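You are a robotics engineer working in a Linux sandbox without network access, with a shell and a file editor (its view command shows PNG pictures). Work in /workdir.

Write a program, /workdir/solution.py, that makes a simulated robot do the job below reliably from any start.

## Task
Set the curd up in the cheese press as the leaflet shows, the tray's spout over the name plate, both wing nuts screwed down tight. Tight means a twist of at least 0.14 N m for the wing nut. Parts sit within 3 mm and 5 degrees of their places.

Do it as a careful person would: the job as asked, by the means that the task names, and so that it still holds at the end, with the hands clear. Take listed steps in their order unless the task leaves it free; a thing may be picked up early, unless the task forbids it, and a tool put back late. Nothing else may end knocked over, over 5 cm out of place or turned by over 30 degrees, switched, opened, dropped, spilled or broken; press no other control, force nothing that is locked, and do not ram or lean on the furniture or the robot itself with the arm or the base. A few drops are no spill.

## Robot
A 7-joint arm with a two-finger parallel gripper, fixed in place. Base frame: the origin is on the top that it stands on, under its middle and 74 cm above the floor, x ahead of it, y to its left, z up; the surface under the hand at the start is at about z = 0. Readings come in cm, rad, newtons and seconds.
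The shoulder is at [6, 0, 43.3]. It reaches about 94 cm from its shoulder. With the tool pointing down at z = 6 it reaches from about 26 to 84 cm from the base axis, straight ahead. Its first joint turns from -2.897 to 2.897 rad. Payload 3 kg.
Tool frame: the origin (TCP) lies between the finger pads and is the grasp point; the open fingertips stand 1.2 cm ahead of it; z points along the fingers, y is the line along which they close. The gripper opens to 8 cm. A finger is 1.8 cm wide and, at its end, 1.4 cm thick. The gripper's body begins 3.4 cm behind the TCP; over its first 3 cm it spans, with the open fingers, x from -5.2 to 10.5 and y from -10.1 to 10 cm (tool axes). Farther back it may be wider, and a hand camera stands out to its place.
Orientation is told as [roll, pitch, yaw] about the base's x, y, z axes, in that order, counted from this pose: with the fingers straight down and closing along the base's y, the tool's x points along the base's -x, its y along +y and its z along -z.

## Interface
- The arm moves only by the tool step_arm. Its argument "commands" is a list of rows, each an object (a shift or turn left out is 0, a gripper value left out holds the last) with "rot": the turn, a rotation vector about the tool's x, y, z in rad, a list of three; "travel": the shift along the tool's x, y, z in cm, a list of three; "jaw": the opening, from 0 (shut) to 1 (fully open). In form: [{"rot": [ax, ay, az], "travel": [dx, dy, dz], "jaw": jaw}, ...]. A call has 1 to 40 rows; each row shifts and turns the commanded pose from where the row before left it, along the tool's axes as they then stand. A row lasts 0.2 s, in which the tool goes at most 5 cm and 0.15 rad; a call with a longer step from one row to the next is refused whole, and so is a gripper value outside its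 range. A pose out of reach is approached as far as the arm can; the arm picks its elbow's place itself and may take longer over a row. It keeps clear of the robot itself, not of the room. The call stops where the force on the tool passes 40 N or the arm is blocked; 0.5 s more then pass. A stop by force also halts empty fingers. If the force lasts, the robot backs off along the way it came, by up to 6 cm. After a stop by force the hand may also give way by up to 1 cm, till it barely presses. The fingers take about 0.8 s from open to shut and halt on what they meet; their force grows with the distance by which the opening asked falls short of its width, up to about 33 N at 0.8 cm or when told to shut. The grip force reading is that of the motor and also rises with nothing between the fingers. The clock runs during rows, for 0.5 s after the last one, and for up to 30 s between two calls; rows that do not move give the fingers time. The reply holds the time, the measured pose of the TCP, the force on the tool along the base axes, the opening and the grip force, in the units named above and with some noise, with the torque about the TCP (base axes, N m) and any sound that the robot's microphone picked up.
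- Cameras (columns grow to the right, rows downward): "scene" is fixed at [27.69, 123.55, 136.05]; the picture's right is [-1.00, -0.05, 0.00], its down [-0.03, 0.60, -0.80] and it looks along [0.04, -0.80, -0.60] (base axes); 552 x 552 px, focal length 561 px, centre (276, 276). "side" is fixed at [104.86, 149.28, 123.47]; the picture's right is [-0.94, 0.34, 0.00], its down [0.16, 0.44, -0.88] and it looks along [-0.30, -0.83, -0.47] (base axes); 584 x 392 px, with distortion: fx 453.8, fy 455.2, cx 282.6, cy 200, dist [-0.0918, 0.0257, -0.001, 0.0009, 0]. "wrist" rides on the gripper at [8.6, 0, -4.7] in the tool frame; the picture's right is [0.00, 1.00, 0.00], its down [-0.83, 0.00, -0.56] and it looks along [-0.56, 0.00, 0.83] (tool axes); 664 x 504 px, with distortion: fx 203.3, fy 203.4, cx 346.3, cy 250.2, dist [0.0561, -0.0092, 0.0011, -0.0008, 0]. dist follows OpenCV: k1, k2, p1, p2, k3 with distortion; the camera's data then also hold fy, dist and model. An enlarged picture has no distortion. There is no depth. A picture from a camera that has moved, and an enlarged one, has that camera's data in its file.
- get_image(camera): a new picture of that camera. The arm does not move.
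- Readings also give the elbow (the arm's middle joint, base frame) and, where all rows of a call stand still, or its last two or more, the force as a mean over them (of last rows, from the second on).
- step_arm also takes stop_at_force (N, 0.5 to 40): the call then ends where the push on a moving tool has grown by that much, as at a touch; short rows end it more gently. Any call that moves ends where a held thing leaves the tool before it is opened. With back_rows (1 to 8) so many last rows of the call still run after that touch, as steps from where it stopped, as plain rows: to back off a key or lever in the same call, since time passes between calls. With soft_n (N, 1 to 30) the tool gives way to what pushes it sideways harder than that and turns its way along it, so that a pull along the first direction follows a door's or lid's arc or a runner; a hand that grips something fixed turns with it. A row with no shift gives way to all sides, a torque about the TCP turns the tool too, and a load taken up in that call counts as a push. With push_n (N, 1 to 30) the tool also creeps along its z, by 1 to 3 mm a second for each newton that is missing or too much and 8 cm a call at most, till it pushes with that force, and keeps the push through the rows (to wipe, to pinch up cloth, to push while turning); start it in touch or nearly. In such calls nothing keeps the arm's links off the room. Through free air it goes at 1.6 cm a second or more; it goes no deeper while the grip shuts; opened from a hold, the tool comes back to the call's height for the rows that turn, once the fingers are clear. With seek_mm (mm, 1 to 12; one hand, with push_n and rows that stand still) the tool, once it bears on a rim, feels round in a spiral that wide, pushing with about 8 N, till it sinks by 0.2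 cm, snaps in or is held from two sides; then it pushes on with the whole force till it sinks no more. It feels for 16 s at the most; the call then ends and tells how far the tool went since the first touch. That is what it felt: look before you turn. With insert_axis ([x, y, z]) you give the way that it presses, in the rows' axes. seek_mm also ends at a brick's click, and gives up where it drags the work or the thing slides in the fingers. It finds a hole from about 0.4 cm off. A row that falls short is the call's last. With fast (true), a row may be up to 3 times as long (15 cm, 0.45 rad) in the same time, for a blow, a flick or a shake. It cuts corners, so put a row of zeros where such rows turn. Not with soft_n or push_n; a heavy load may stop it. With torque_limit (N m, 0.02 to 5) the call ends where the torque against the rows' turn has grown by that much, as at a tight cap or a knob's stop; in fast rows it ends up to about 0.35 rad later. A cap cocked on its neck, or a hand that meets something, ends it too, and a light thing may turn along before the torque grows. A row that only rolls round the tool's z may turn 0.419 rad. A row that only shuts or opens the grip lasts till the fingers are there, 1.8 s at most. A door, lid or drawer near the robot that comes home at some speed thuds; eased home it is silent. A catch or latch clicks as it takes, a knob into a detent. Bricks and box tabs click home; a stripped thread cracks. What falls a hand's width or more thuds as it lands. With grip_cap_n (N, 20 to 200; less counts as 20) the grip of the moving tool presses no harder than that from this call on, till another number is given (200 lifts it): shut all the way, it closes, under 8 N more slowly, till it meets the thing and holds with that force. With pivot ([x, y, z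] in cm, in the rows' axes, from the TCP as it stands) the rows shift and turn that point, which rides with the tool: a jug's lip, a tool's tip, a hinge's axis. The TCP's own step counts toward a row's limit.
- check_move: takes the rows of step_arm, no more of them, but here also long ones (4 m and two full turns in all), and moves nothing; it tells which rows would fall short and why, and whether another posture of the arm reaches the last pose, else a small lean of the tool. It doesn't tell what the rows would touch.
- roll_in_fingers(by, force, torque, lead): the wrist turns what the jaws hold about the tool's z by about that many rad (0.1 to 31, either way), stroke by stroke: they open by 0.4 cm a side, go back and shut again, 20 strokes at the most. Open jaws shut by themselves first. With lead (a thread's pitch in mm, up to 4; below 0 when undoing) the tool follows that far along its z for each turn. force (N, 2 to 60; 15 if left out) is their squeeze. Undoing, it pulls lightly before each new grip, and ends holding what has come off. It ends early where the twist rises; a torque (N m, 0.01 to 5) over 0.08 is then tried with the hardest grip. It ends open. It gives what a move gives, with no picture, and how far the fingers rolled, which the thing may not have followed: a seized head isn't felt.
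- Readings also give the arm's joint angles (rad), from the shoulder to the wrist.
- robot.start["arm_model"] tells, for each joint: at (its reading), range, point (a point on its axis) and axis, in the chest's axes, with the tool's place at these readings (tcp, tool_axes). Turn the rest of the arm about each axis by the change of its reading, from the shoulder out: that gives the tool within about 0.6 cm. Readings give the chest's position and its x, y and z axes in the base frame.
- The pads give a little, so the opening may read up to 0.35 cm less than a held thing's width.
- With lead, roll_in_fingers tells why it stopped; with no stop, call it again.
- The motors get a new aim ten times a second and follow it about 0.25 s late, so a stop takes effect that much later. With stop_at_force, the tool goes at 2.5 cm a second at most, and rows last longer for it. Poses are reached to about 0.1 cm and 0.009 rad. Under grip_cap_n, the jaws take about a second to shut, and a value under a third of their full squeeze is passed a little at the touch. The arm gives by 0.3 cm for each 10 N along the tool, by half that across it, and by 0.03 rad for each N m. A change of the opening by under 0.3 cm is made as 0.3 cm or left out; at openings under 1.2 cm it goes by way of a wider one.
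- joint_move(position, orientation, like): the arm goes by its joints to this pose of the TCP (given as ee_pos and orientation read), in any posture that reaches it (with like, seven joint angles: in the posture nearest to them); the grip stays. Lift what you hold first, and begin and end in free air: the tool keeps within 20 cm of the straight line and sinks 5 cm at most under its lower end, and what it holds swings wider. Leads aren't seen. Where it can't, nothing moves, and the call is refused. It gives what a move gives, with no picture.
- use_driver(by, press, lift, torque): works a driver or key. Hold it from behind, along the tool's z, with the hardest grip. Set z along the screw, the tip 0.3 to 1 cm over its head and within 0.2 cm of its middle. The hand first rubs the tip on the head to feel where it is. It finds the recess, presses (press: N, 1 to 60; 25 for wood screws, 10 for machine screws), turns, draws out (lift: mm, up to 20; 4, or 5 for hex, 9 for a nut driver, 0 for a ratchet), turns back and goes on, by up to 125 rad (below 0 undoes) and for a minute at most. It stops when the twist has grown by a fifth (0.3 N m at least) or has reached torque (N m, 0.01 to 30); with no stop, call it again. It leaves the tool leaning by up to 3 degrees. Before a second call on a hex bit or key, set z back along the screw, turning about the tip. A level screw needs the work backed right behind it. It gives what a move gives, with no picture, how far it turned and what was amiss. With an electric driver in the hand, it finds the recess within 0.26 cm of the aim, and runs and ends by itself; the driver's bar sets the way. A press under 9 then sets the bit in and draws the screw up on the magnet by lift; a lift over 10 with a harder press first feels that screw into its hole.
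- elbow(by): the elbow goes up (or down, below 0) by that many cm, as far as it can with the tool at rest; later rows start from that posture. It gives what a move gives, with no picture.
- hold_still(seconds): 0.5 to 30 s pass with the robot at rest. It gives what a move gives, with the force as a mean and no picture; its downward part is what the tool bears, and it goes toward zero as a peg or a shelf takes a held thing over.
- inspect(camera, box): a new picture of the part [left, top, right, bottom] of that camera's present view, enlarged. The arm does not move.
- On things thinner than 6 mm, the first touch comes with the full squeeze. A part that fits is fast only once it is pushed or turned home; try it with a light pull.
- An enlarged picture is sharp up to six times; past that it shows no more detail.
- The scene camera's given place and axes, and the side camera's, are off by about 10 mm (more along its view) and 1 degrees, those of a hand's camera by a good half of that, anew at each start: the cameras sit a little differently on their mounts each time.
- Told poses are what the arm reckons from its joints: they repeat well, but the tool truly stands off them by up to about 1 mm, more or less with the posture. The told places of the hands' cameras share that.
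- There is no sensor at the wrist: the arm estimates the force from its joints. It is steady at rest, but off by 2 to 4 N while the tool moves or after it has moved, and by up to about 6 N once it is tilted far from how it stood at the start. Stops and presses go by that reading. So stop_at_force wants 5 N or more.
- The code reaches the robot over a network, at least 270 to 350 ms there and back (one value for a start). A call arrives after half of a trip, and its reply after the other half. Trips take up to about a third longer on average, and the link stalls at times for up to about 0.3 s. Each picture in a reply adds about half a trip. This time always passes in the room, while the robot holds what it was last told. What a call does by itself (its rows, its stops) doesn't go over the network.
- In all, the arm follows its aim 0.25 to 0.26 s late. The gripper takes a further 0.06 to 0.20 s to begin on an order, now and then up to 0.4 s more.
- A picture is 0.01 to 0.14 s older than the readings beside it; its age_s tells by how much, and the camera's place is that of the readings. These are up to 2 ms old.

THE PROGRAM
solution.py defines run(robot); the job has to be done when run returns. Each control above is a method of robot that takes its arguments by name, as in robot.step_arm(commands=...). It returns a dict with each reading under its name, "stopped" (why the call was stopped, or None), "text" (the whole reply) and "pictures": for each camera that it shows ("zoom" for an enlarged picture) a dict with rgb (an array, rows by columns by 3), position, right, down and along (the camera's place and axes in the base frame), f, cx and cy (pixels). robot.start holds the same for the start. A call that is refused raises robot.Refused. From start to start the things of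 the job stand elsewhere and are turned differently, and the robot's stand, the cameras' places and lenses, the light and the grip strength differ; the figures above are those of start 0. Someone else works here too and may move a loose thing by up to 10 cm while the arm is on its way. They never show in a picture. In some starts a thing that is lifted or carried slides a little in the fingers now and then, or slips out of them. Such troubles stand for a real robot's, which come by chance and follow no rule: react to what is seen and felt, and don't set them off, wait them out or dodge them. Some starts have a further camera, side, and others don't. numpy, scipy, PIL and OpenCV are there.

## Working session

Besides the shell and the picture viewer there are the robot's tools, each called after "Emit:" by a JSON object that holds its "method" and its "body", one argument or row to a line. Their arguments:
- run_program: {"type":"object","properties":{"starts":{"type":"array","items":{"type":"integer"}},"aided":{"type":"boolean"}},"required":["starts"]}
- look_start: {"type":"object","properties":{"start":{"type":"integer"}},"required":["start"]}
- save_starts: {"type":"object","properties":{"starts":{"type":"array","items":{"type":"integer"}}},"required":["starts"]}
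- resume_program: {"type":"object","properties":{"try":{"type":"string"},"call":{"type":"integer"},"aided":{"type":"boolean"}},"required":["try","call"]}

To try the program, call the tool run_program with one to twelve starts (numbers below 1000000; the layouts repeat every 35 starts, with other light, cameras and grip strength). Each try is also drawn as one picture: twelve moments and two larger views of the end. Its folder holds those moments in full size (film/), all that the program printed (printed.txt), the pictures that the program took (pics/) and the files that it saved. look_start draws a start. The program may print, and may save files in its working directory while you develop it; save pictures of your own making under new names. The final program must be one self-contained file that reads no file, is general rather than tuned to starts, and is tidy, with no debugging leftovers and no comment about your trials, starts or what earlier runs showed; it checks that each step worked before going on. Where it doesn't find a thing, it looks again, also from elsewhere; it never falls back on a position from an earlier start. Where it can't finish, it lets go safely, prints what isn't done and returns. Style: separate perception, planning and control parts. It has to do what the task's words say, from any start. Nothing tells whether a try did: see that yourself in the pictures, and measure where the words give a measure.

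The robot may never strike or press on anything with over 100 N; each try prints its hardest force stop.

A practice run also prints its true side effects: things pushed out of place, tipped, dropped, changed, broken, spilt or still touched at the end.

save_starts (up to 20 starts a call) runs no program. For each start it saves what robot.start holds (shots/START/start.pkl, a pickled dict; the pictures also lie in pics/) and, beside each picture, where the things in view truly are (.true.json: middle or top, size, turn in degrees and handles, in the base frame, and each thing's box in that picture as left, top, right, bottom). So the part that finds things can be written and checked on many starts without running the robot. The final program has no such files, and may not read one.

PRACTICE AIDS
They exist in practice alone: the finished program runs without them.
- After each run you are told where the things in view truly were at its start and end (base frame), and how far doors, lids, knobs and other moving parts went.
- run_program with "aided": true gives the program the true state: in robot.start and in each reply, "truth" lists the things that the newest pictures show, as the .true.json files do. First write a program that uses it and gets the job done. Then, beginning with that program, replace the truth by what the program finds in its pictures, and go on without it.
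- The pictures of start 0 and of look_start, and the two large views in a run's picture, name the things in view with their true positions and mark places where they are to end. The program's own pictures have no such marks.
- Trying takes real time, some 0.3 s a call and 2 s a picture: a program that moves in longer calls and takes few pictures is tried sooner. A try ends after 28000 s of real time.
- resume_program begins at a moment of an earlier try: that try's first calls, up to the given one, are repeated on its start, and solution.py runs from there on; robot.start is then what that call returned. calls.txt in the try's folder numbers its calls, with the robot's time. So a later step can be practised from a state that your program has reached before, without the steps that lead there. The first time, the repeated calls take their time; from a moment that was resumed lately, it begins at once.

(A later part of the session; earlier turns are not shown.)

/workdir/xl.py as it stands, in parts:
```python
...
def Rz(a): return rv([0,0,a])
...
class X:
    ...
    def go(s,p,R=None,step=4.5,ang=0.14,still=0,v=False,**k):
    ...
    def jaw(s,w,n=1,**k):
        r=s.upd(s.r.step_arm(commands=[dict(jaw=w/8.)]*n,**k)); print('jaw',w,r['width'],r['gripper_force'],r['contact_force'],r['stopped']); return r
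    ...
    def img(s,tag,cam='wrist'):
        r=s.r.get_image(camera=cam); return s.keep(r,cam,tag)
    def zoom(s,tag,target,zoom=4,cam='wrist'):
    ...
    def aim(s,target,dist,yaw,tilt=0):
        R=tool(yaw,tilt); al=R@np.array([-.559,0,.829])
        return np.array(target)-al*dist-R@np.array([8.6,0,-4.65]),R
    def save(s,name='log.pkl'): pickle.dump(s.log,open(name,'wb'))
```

Emit:
{"method": "run_program", "body": {
  "starts": [4]
}}

```text
start 4: the program ran to its end; ended at 22 s after 15 calls; force stops 0; side effects: none; picture: runs/004_start4/film.png
truly, at the start (base frame, cm): whey tray middle [72.3, 21.7, 2.3], turned -135.0 degrees; drained curd middle [50.6, 26.4, 3.6], turned 34.0 degrees; cheese mould middle [77.3, 33.2, 4.5], turned 64.0 degrees; follower disc middle [69.5, 45.6, 2.6], turned 40.0 degrees; pressure block middle [46.2, -12.9, 2.6], turned 180.0 degrees; press crossbar middle [36.7, 21.6, 1.9], turned 163.0 degrees; press spring middle [38.3, 0.7, 2.6], turned -150.0 degrees; thick washer middle [42.1, -0.3, 2.3], turned -135.0 degrees; press spring middle [64.3, 0.7, 1.4], turned 51.0 degrees; thick washer middle [37.1, -5.3, 2.3], turned -135.0 degrees; wing nut middle [31.3, -6.6, 2.0], turned -95.0 degrees; wing nut middle [25.3, -4.3, 2.0], turned 74.0 degrees; cheese press bed middle [53.4, 12.4, 9.7], turned -135.0 degrees; yellow t-shirt middle [61.0, -17.9, 3.2], its own corners (two of the hem, then the upper outer ends) [[56.5, -13.8, 0.2], [60.7, -17.2, 0.1], [56.3, -27.4, 0.1], [63.0, -8.8, 0.1]], the middle of its top edge [66.3, -24.4, 0.3], 19% lying open; grey dairy board middle [52.0, 13.8, 1.3], turned -135.0 degrees
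truly, at the end (base frame, cm): whey tray middle [72.3, 21.7, 2.3], turned -135.0 degrees; drained curd middle [50.6, 26.4, 3.6], turned 34.0 degrees; cheese mould middle [77.3, 33.2, 4.5], turned 64.0 degrees; follower disc middle [69.5, 45.6, 2.6], turned 40.0 degrees; pressure block middle [46.2, -12.9, 2.6], turned 180.0 degrees; press crossbar middle [36.7, 21.6, 1.9], turned 163.0 degrees; press spring middle [38.3, 0.7, 2.6], turned -150.0 degrees; thick washer middle [42.1, -0.3, 2.3], turned -135.0 degrees; press spring middle [64.3, 0.7, 1.4], turned 51.0 degrees; thick washer middle [37.1, -5.3, 2.3], turned -135.0 degrees; wing nut middle [31.3, -6.6, 2.0], turned -95.0 degrees; wing nut middle [25.3, -4.3, 2.0], turned 74.0 degrees; cheese press bed middle [53.4, 12.4, 9.7], turned -135.0 degrees; grey dairy board middle [52.0, 13.8, 1.3], turned -135.0 degrees
go [50 30 35] err [ 0.04 -0.02 -0.02] [0.    0.    0.002] None [-2.0, -0.9, -2.1] 7.99 0.0 []
time: 3.0
ee_pos: [50.04, 29.98, 34.98]
orientation: [0.0, 0.0, 0.002]
contact_force: [-2.0, -0.9, -2.1]
ft_torque: [0.16, -0.34, 0.17]
width: 7.99
gripper_force: 0.0
joint angles: [0.494, 0.054, 0.103, 2.225, -0.007, 0.862, 0.602]
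elbow: [14.31, 5.41, 74.39]
joints allow a turn about the tool's z of: [1.396, -4.189]
chest position: [0.01, -0.0, 43.29]
chest axes: [[1.0, 0.0, 0.0], [0.0, 1.0, 0.0], [0.0, 0.0, 1.0]]
dict_keys(['stopped', 'text', 'time', 'ee_pos', 'orientation', 'contact_force', 'ft_torque', 'width', 'gripper_force', 'joint angles', 'elbow', "joints allow a turn about the tool's z of", 'chest position', 'chest axes', 'pictures']) 1.8952178955078125
go [50 30 35] err [0.04 0.   0.05] [-0.004 -0.003 -0.005] None [2.4, -0.5, -2.0] 7.99 0.2 []
[2.023, 0.71, -1.56, 2.169, 0.805, 1.121, 1.618]
go [50 30 35] err [ 0.06  0.05 -0.04] [0.001 0.003 0.005] None [0.9, -0.1, -0.2] 7.99 0.1 []
go [50 30 35] err [-0.06 -0.02  0.03] [ 0.001 -0.     0.002] None [1.3, 1.7, -1.4] 7.99 0.1 []
[1.785, 0.14, -1.204, 2.225, 0.171, 0.871, -0.836]
jaw 2 2.01 0.0 [1.5, 1.4, -1.5] None
{'stopped': None, 'text': 'would fall short: row 1 (row 1: the arm is stretched; short by 28.9 cm and 0.0 rad; no clear posture reaches the last pose from here)', 'would fall short': 'row 1 (row 1: the arm is stretched; short by 28.9 cm and 0.0 rad; no clear posture reaches the last pose from here)', 'pictures': {}}
20.00752019882202
```

```bash
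cd /workdir; ls runs/004_start4; cat > mont.py <<'EOF'
import sys,glob
from PIL import Image, ImageDraw
def mont(ims,out='/tmp/a.png',cols=3,w=None,labels=None):
    ims=[Image.open(i).convert('RGB') if isinstance(i,str) else Image.fromarray(i) for i in ims]
    if w:
        ims=[i.resize((w,int(i.height*w/i.width)),Image.LANCZOS) for i in ims]
    cw=max(i.width for i in ims); ch=max(i.height for i in ims)
    W=Image.new('RGB',(cols*cw,ch*((len(ims)+cols-1)//cols)))
    for k,i in enumerate(ims):
        W.paste(i,(cw*(k%cols),ch*(k//cols)))
        if labels: ImageDraw.Draw(W).text((cw*(k%cols)+3,ch*(k//cols)+3),str(labels[k]),fill=(255,255,0))
    W.save(out)
if __name__=='__main__':
    fs=sorted(sum([glob.glob(a) for a in sys.argv[3:]],[]))
    mont(fs,cols=int(sys.argv[1]),w=int(sys.argv[2]) or None,labels=[f.split('/')[-1] for f in fs])
EOF
python3 mont.py 3 552 'runs/004_start4/pics/*zoom.png'
```

```text
calls.txt
film
film.png
log.pkl
pics
printed.txt
solution.py
```

View /tmp/a.png

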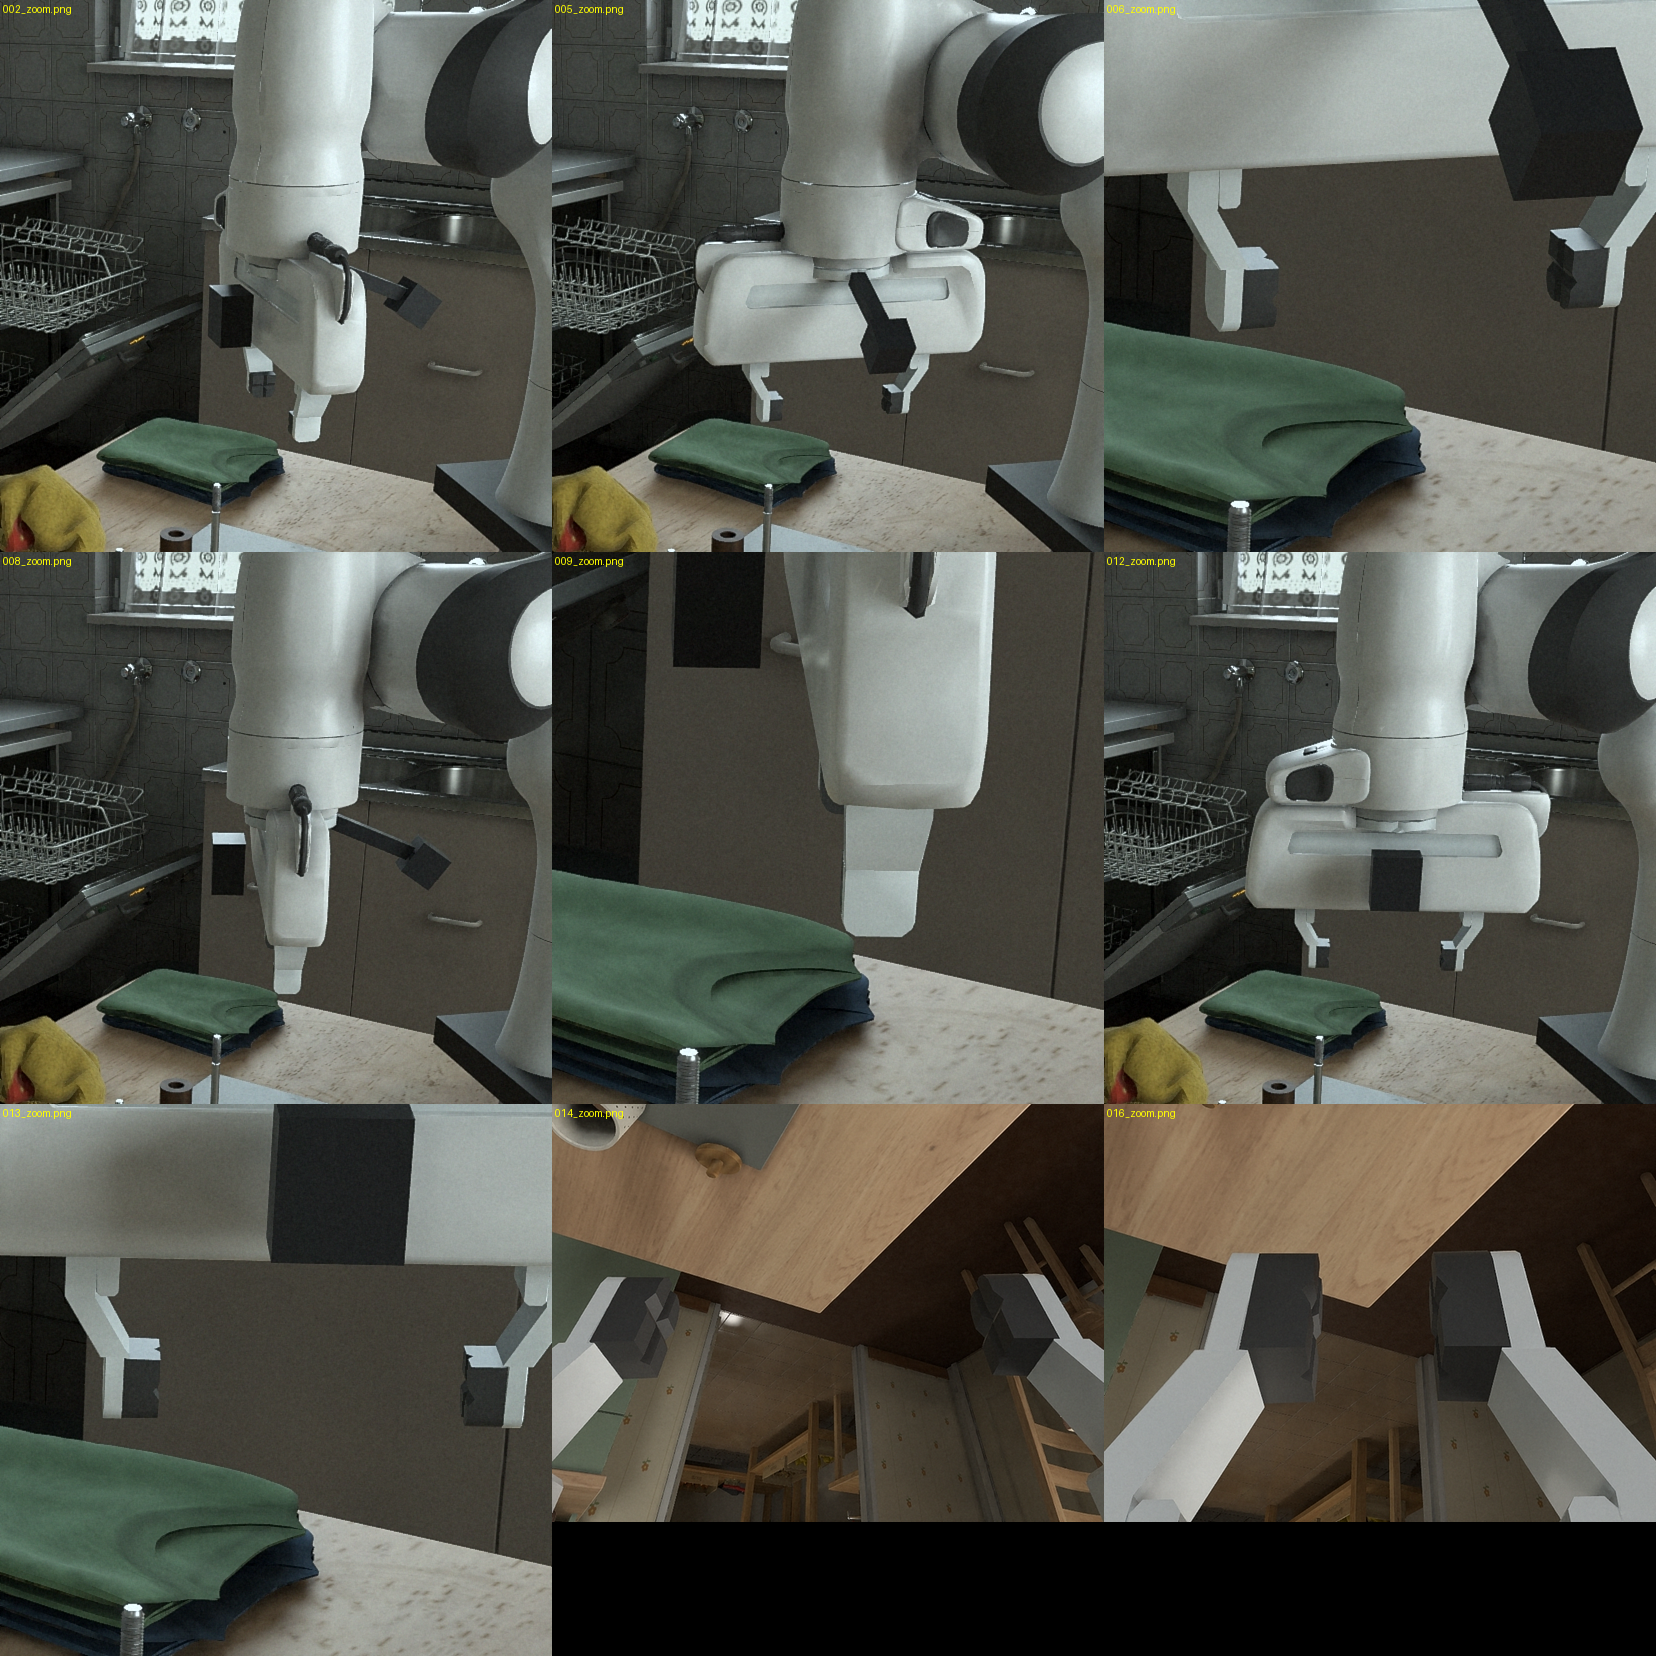

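```bash
cd /workdir; cat > solution.py <<'EOF'
import sys; sys.path.insert(0,'/workdir')
from xl import *
def run(robot):
    x=X(robot)
    x.img('start')
    x.zoom('fl',x.p+x.R@[0,-4.5,-1],4); x.zoom('fr',x.p+x.R@[0,4.5,-1],4)
    x.jaw(1.5); x.zoom('fc',x.p+x.R@[0,0,-1],3); x.jaw(8)
    bed=np.array([53.4,12.4,3.4]); ex=Rz(np.radians(-135))[:,0]
    G={'A':[('nut1',[31.3,-6.6,2],6),('nut2',[25.3,-4.3,2],6),('wash',[42.1,-.3,2.3],6),('spring',[38.3,.7,2.6],6),('block',[46.2,-12.9,2.6],6)],
       'B':[('bed',bed,1.5),('post',bed+8.5*ex+[0,0,13],5),('curd',[50.6,26.4,3.6],4),('bar',[36.7,21.6,1.9],1.6)],
       'C':[('tray',[72.3,21.7,2.3],2.5),('mould',[77.3,33.2,4.5],3.5),('foll',[69.5,45.6,2.6],4)]}
    V={'A':([38,-3,2],28,[(-20,0),(60,0),(170,-10),(120,15)]),'B':([49,16,4],33,[(135,0),(45,0),(-45,0),(-45,-20)]),'C':([72,31,3],36,[(-45,0),(20,0),(-20,-15)])}
    for g in 'ABC':
        c,d,vs=V[g]
        for k,(yaw,tilt) in enumerate(vs):
            p,R=x.aim(c,d,yaw,tilt); p[2]=max(p[2],{'A':22,'B':24,'C':29}[g])
            x.go(p,R,still=2); x.img(f'{g}{k}')
            for n,t,z in G[g]: x.zoom(n,t,z)
    x.save()
EOF
```

```text
(no output)
```

Emit:
{"method": "run_program", "body": {
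  "starts": [4],
  "aided": true
}}

```text
start 4: the program ran to its end; ended at 67 s after 73 calls; force stops 0; side effects: none; picture: runs/005_start4/film.png
truly, at the start (base frame, cm): whey tray middle [72.3, 21.7, 2.3], turned -135.0 degrees; drained curd middle [50.6, 26.4, 3.6], turned 34.0 degrees; cheese mould middle [77.3, 33.2, 4.5], turned 64.0 degrees; follower disc middle [69.5, 45.6, 2.6], turned 40.0 degrees; pressure block middle [46.2, -12.9, 2.6], turned 180.0 degrees; press crossbar middle [36.7, 21.6, 1.9], turned 163.0 degrees; press spring middle [38.3, 0.7, 2.6], turned -150.0 degrees; thick washer middle [42.1, -0.3, 2.3], turned -135.0 degrees; press spring middle [64.3, 0.7, 1.4], turned 51.0 degrees; thick washer middle [37.1, -5.3, 2.3], turned -135.0 degrees; wing nut middle [31.3, -6.6, 2.0], turned -95.0 degrees; wing nut middle [25.3, -4.3, 2.0], turned 74.0 degrees; cheese press bed middle [53.4, 12.4, 9.7], turned -135.0 degrees; yellow t-shirt middle [61.0, -17.9, 3.2], its own corners (two of the hem, then the upper outer ends) [[56.5, -13.8, 0.2], [60.7, -17.2, 0.1], [56.3, -27.4, 0.1], [63.0, -8.8, 0.1]], the middle of its top edge [66.3, -24.4, 0.3], 19% lying open; grey dairy board middle [52.0, 13.8, 1.3], turned -135.0 degrees
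truly, at the end (base frame, cm): whey tray middle [72.3, 21.7, 2.3], turned -135.0 degrees; drained curd middle [50.6, 26.4, 3.6], turned 34.0 degrees; cheese mould middle [77.3, 33.2, 4.5], turned 64.0 degrees; follower disc middle [69.5, 45.6, 2.6], turned 40.0 degrees; pressure block middle [46.2, -12.9, 2.6], turned 180.0 degrees; press crossbar middle [36.7, 21.6, 1.9], turned 163.0 degrees; press spring middle [38.3, 0.7, 2.6], turned -150.0 degrees; thick washer middle [42.1, -0.3, 2.3], turned -135.0 degrees; press spring middle [64.3, 0.7, 1.4], turned 51.0 degrees; thick washer middle [37.1, -5.3, 2.3], turned -135.0 degrees; wing nut middle [31.3, -6.6, 2.0], turned -95.0 degrees; wing nut middle [25.3, -4.3, 2.0], turned 74.0 degrees; cheese press bed middle [53.4, 12.4, 9.7], turned -135.0 degrees; grey dairy board middle [52.0, 13.8, 1.3], turned -135.0 degrees
jaw 1.5 1.5 0.0 [-0.3, -0.3, 0.2] None
jaw 8 7.99 0.1 [-0.1, -0.1, 0.1] None
go [31.37 -0.59 22.  ] err [ 0.71 -0.12  0.29] [-0.002 -0.005  0.017] None [0.9, -0.8, -0.5] 7.99 0.1 []
go [34.47 -9.11 22.  ] err [ 0.01 -0.02 -0.04] [ 0.002  0.003 -0.002] None [-1.5, 0.9, 0.3] 7.99 0.1 []
go [48.01 -4.77 22.  ] err [ 0.05 -0.    0.02] [-0.    -0.001 -0.   ] None [-1.7, -0.1, 0.1] 7.99 0.1 []
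go [39.   -4.74 22.  ] err [-0.04  0.01  0.  ] [ 0.003  0.002 -0.003] None [-0.9, 0.3, -0.1] 7.99 0.0 []
go [55.96  9.04 26.71] err [0.06 0.03 0.02] [-0.006  0.003 -0.   ] None [-0.6, 0.7, -1.3] 7.99 0.0 []
go [42.04  9.04 26.71] err [-0.1  -0.04 -0.1 ] [ 0.005 -0.002 -0.001] None [0.1, -1.6, 0.2] 7.99 0.0 []
go [42.04 22.96 26.71] err [ 0.    0.01 -0.02] [ 0.    -0.003  0.002] None [-1.0, 0.3, -0.8] 7.99 0.1 []
go [36.97 28.03 24.  ] err [-0.07 -0.   -0.06] [-0.003  0.006 -0.002] None [-1.0, 0.0, -0.5] 7.99 0.0 []
go [63.85 39.15 29.  ] err [ 0.01 -0.01  0.13] [-0.004 -0.001  0.007] None [1.5, 0.1, 1.0] 7.99 0.1 []
go [61.17 27.06 29.  ] err [-0.12  0.09 -0.06] [ 0.009 -0.004 -0.003] None [0.9, 3.5, -0.6] 7.99 0.1 []
go [55.41 37.04 29.  ] err [ 0.03 -0.03  0.01] [-0.004 -0.001  0.001] None [-0.7, -0.1, 0.9] 7.99 0.1 []
```

```bash
cd /workdir; cat > show.py <<'EOF'
import sys,pickle,numpy as np
from mont import mont
L=pickle.load(open(sys.argv[1],'rb')); tags=sys.argv[4:]
S=[(i,l) for t in tags for i,l in enumerate(L) if l['tag']==t]
g=lambda im:(255*(im/255.)**0.7).astype(np.uint8)
mont([g(l['pic']['rgb']) for i,l in S],cols=int(sys.argv[2]),w=int(sys.argv[3]) or None,labels=[f"{i} {l['tag']}" for i,l in S])
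EOF
python3 show.py runs/005_start4/log.pkl 4 480 nut1 nut2 wash post
python3 -c "
import pickle,numpy as np
from scipy.spatial.transform import Rotation as Ro
L=pickle.load(open('runs/005_start4/log.pkl','rb'))
for l in L:
    P=l['pic']
    if 'dist' in P:
        A=np.array([P['right'],P['down'],P['along']]).T
        print(l['tag'],np.round(l['R'].T@(P['position']-l['p']),2),np.round(Ro.from_matrix(l['R'].T@A).as_rotvec(),4))
print(L[0]['truth'][:2])
"
```

```text
start [ 8.6   0.12 -4.6 ] [-0.4657 -0.4686  1.5204]
A0 [ 8.59  0.1  -4.67] [-0.4641 -0.4656  1.5187]
A1 [ 8.48  0.06 -4.61] [-0.467  -0.4656  1.521 ]
A2 [ 8.54 -0.07 -4.6 ] [-0.4695 -0.4689  1.5218]
A3 [ 8.44 -0.05 -4.65] [-0.4679 -0.4657  1.5203]
B0 [ 8.46 -0.07 -4.63] [-0.4674 -0.4672  1.5199]
B1 [ 8.51  0.09 -4.61] [-0.4666 -0.4669  1.5194]
B2 [ 8.7   0.07 -4.62] [-0.4664 -0.4697  1.52  ]
B3 [ 8.67  0.08 -4.63] [-0.4659 -0.4695  1.5203]
C0 [ 8.67  0.08 -4.61] [-0.4665 -0.4681  1.5214]
C1 [ 8.55  0.13 -4.61] [-0.4654 -0.4686  1.5214]
C2 [ 8.68  0.1  -4.62] [-0.466  -0.4669  1.5208]
[{'name': 'whey tray', 'centre': [72.3, 21.7, 2.3], 'size': [10.0, 12.4, 2.2], 'yaw': -135.0, 'tilt': 0, 'foot_top_z': [1.2, 3.4]}, {'name': 'drained curd', 'centre': [50.6, 26.4, 3.6], 'size': [5.8, 5.8, 4.8], 'yaw': 34.0, 'tilt': 0, 'foot_top_z': [1.2, 6.0]}]
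```

View /tmp/a.png

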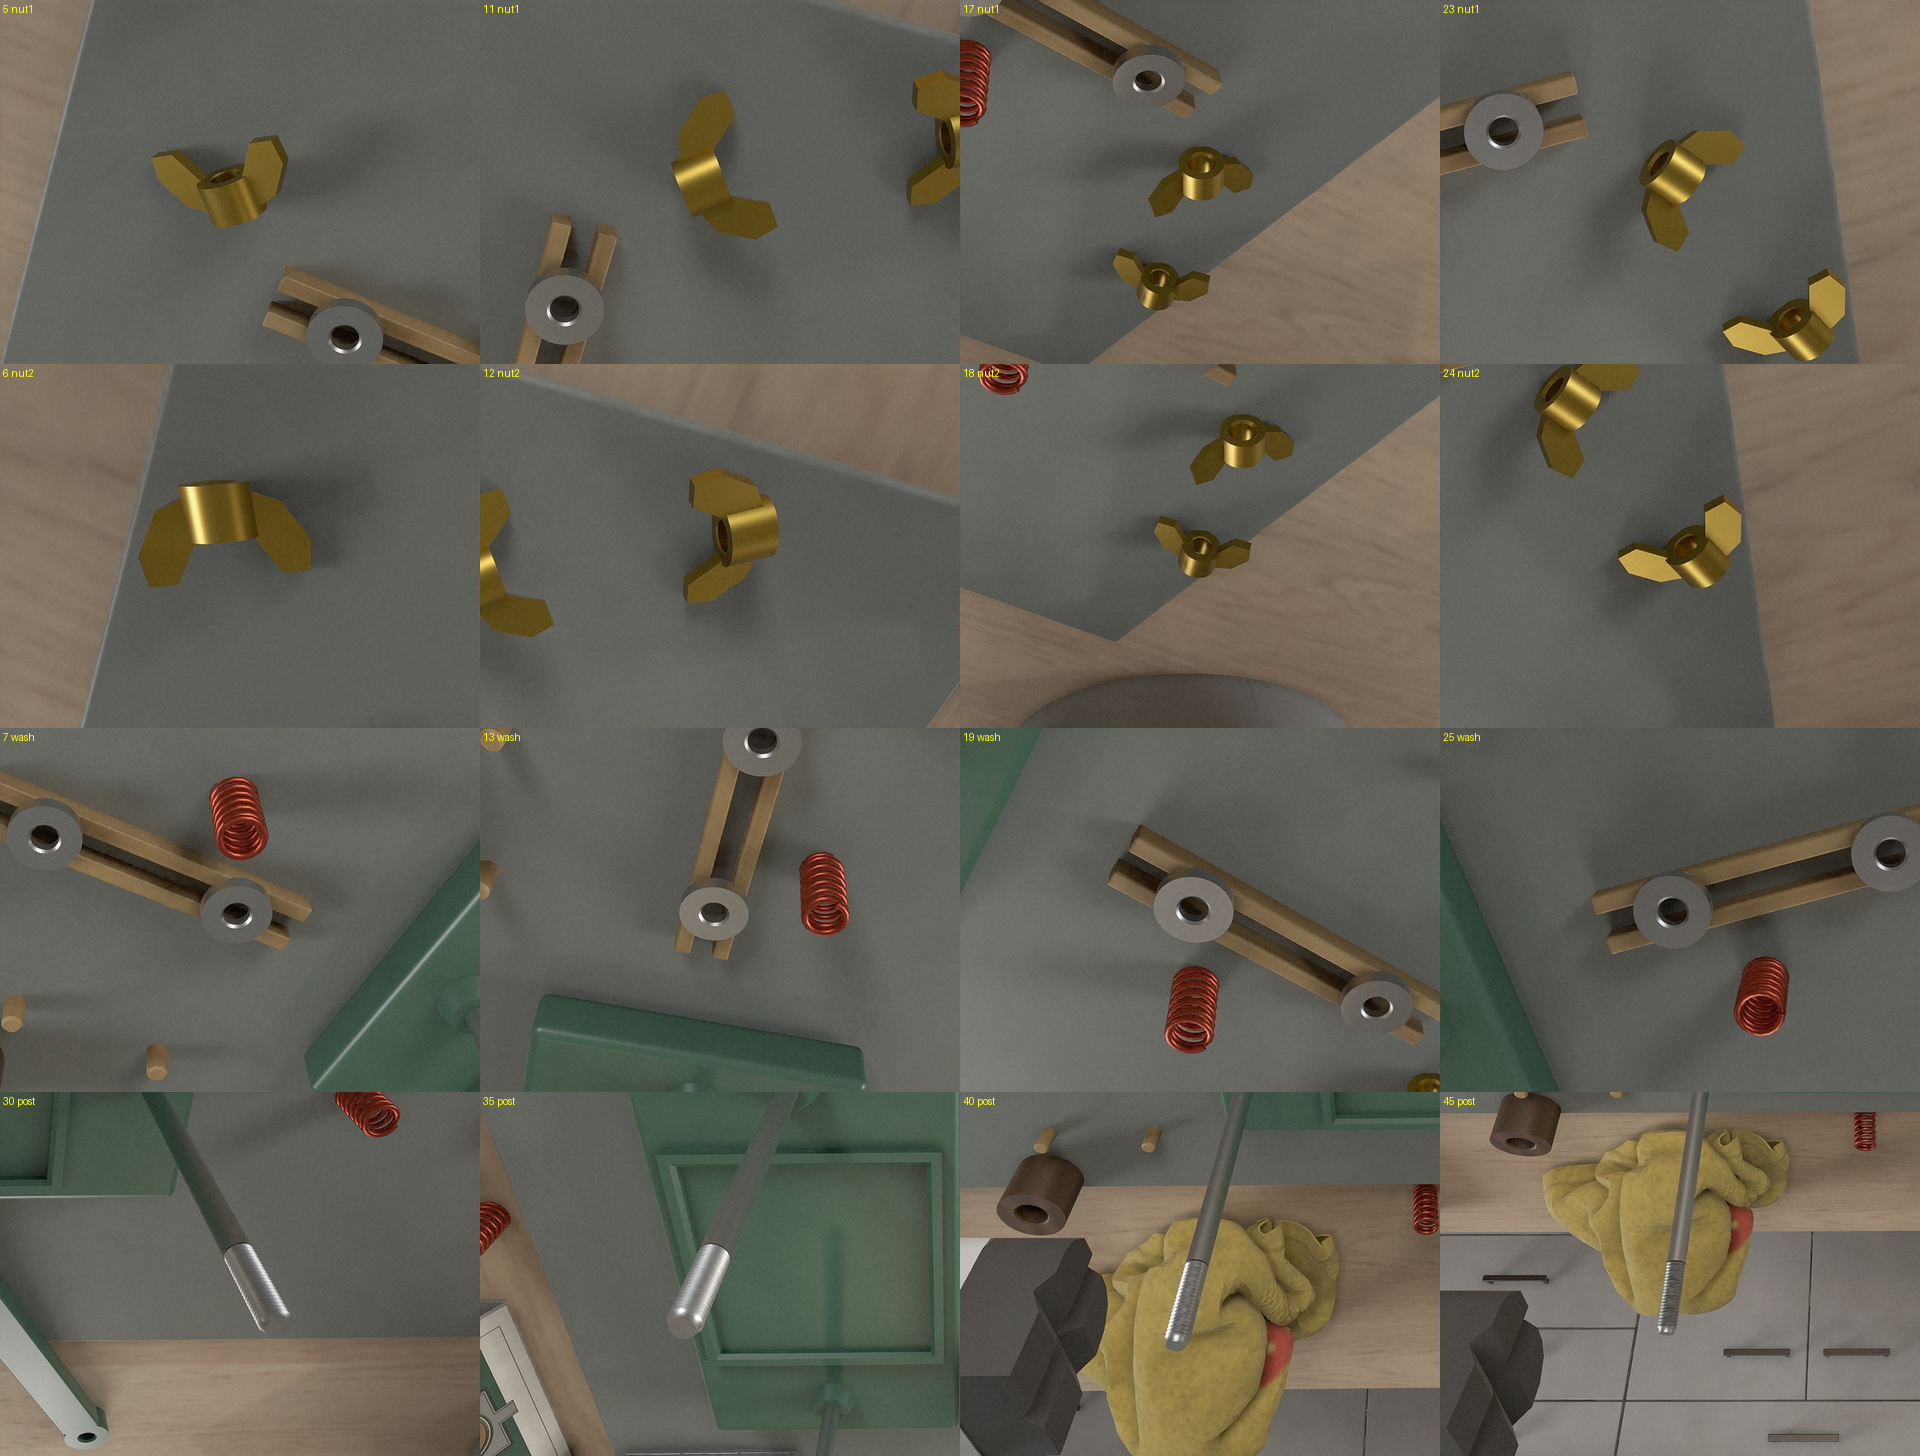

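```bash
cd /workdir; python3 show.py runs/005_start4/log.pkl 4 480 bed bar tray foll mould fl fr fc
```

```text
(no output)
```

View /tmp/a.png

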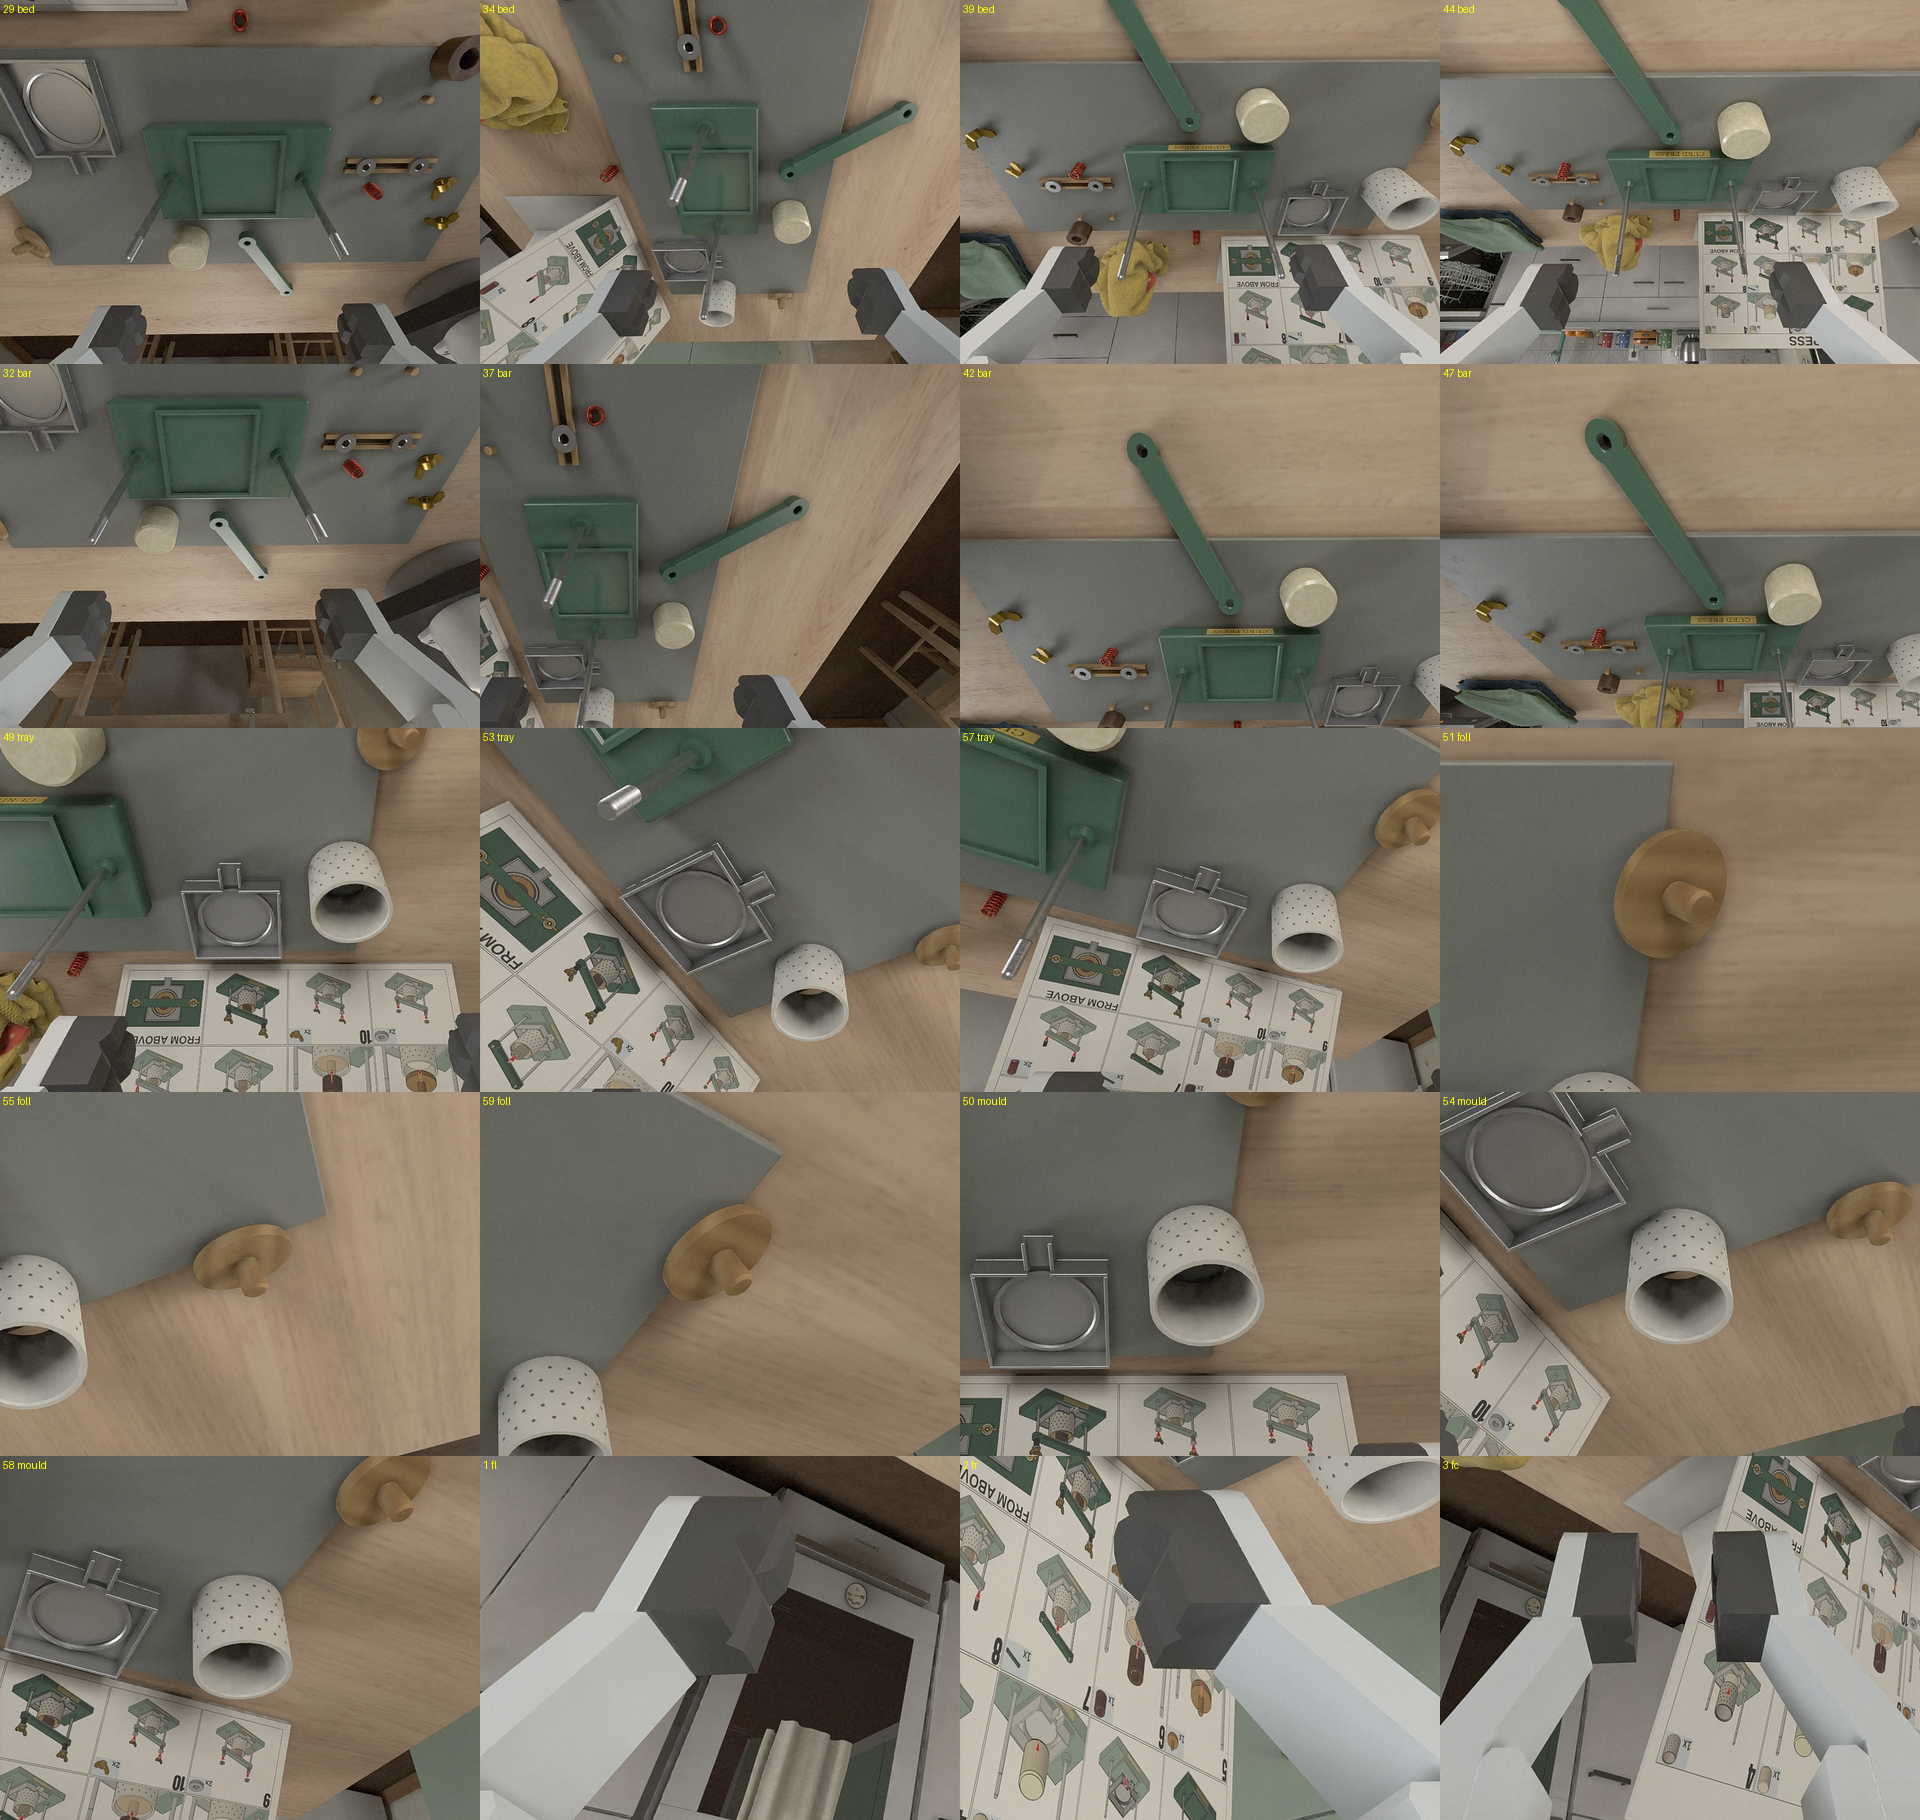

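```bash
cd /workdir; cat > ba.py <<'EOF'
import pickle,numpy as np,cv2,sys
from scipy.spatial.transform import Rotation as Ro
from scipy.optimize import least_squares
rv=lambda v:Ro.from_rotvec(v).as_matrix()
def axes(P):
    u,_,vt=np.linalg.svd(np.array([P['right'],P['down'],P['along']]).T); return u@vt
def norm(P,uv):
    K=np.array([[P['f'],0,P['cx']],[0,P.get('fy',P['f']),P['cy']],[0,0,1]])
    return cv2.undistortPoints((uv+HALF).reshape(-1,1,2).astype(float),K,np.array(P.get('dist',np.zeros(5)),float)).reshape(-1,2)
HALF=0.5
MOUNT=np.array([[0,1,0],[-.8273,0,-.5617],[-.5617,0,.8273]]).T
def matches(L):
    sift=cv2.SIFT_create(1500,contrastThreshold=0.015,enable_precise_upscale=True)
    F=[]
    for l in L:
        g=cv2.cvtColor(l['pic']['rgb'],cv2.COLOR_RGB2GRAY); k,d=sift.detectAndCompute(g,None)
        F.append((norm(l['pic'],np.array([p.pt for p in k])),d) if len(k)>5 else None)
    M=[]; bf=cv2.BFMatcher()
    for i in range(len(L)):
        for j in range(i):
            if F[i] is None or F[j] is None or np.linalg.norm(L[i]['pic']['position']-L[j]['pic']['position'])<1: continue
            m=[a for a,b in bf.knnMatch(F[i][1],F[j][1],k=2) if a.distance<0.7*b.distance]
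            for a in m: M.append((i,j,*F[i][0][a.queryIdx],*F[j][0][a.trainIdx]))
    return np.array(M)
def solve(L,M,mode):
    A=np.array([axes(l['pic']) for l in L]); C=np.array([l['pic']['position'] for l in L])
    Ct=np.array([l['p']+a@MOUNT.T@[8.57,0,-4.63] for l,a in zip(L,A)])
    C=Ct+mode*(C-Ct)
    i=M[:,0].astype(int); j=M[:,1].astype(int); a=np.c_[M[:,2:4],np.ones(len(M))]; b=np.c_[M[:,4:6],np.ones(len(M))]
    def res(x,full=False):
        AA=A@rv(x[:3]); CC=C+A@x[3:6]
        da=np.einsum('nij,nj->ni',AA[i],a); db=np.einsum('nij,nj->ni',AA[j],b)
        da/=np.linalg.norm(da,axis=1)[:,None]; db/=np.linalg.norm(db,axis=1)[:,None]
        n=np.cross(da,db); s=np.linalg.norm(n,axis=1); w=CC[j]-CC[i]
        ta=np.einsum('ni,ni->n',np.cross(w,db),n)/s**2
        P=CC[i]+ta[:,None]*da
        r=np.einsum('ni,ni->n',w,n)/s
        if full: return P,ta,s
        return r[ok]
    x=np.zeros(6); P,ta,s=res(x,True); ok=(ta>12)&(ta<70)&(s>.15)&(P[:,2]>-3)
    for sc in (.5,.15,.05):
        o=least_squares(res,x,loss='cauchy',f_scale=sc); x=o.x
    r=res(x); print(mode,np.round(np.degrees(x[:3]),3),np.round(x[3:],3),len(r),'med',np.median(abs(r)), 'inl',(abs(r)<.05).sum())
    P,ta,s=res(x,True); g=ok.copy(); g[ok]=abs(r)<.05
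    z=P[g,2]; h,e=np.histogram(z,np.arange(-1,7,.1)); print([(round(e[k]+.05,2),int(h[k])) for k in np.argsort(-h)[:6]])
    return x
if __name__=='__main__':
    L=pickle.load(open(sys.argv[1],'rb')); M=matches(L); print(len(M))
    for mode in (0,1,2,-1): solve(L,M,mode)
EOF
python3 ba.py runs/005_start4/log.pkl
```

```text
23415
0 [-0.004  0.046  0.46 ] [ 0.071 -0.131  0.419] 13437 med 5.5794878231769145 inl 2456
[(np.float64(2.85), 71), (np.float64(3.25), 69), (np.float64(1.95), 65), (np.float64(4.25), 57), (np.float64(2.95), 55), (np.float64(3.05), 47)]
1 [-0.007  0.062  0.41 ] [ 0.069 -0.224  0.545] 13433 med 5.56564239280702 inl 2514
[(np.float64(2.65), 74), (np.float64(2.75), 61), (np.float64(4.15), 59), (np.float64(3.05), 57), (np.float64(3.25), 55), (np.float64(4.05), 53)]
2 [-0.005  0.082  0.359] [ 0.065 -0.314  0.672] 13434 med 5.570611206973285 inl 2436
[(np.float64(2.45), 67), (np.float64(2.55), 66), (np.float64(3.95), 58), (np.float64(3.85), 54), (np.float64(3.05), 53), (np.float64(2.85), 52)]
-1 [0.004 0.034 0.51 ] [ 0.069 -0.031  0.295] 13445 med 5.5911623256246905 inl 2296
[(np.float64(3.05), 63), (np.float64(3.35), 54), (np.float64(3.45), 54), (np.float64(3.15), 54), (np.float64(4.55), 53), (np.float64(2.05), 48)]
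```

```bash
cd /workdir; python3 - <<'EOF'
s=open('ba.py').read()
s=s.replace("    for sc in (.5,.15,.05):\n        o=","    for sc in (.5,.15,.05,.03):\n        ok[ok]=abs(res(x))<4*sc\n        o=")
s=s.replace("if a.distance<0.7*b.distance]","if a.distance<0.7*b.distance]\n            if len(m)>3*len(set(a.trainIdx for a in m)): continue")
s=s.replace("print([(round(e[k]+.05,2),int(h[k])) for k in np.argsort(-h)[:6]])","print([(float(round(e[k]+.05,2)),int(h[k])) for k in np.argsort(-h)[:6]])")
open('ba.py','w').write(s)
EOF
python3 ba.py runs/005_start4/log.pkl
```

```text
19301
0 [0.003 0.031 0.47 ] [ 0.084 -0.121  0.402] 3636 med 0.03305122041193832 inl 2441
[(3.25, 70), (2.85, 70), (1.95, 67), (2.95, 58), (4.35, 54), (4.25, 49)]
1 [-0.006  0.051  0.414] [ 0.078 -0.226  0.539] 3657 med 0.0304048706465662 inl 2508
[(2.65, 75), (4.15, 59), (2.75, 58), (3.25, 55), (4.05, 55), (3.05, 54)]
2 [-0.005  0.07   0.36 ] [ 0.076 -0.323  0.672] 3646 med 0.03322042684121734 inl 2454
[(2.45, 73), (2.55, 71), (3.85, 62), (2.85, 55), (3.05, 55), (3.95, 55)]
-1 [0.019 0.002 0.532] [ 0.097 -0.004  0.258] 3579 med 0.036560940428703816 inl 2268
[(3.05, 60), (4.55, 59), (3.35, 55), (3.65, 52), (3.45, 51), (3.15, 50)]
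```

```bash
cd /workdir; python3 - <<'EOF'
import pickle,numpy as np,cv2
from mont import mont
L=pickle.load(open('runs/005_start4/log.pkl','rb'))
ims=[]
for i in (1,2,3):
    P=L[i]['pic']; print(P['f'],P['cx'],P['cy'],L[i]['width'])
    im=(255*(P['rgb']/255.)**0.6).astype(np.uint8); im=cv2.resize(im,None,fx=1.5,fy=1.5,interpolation=cv2.INTER_CUBIC)
    ims.append(im)
P=L[4]['pic']; im=(255*(P['rgb']/255.)**0.6).astype(np.uint8); ims.append(cv2.resize(im,None,fx=1.5,fy=1.5,interpolation=cv2.INTER_CUBIC))
mont(ims,cols=2)
EOF
```

```text
847.9 796.3 -274.2 7.99
848.4 -134.9 -275.0 7.99
621.0 331.4 -133.7 1.5
```

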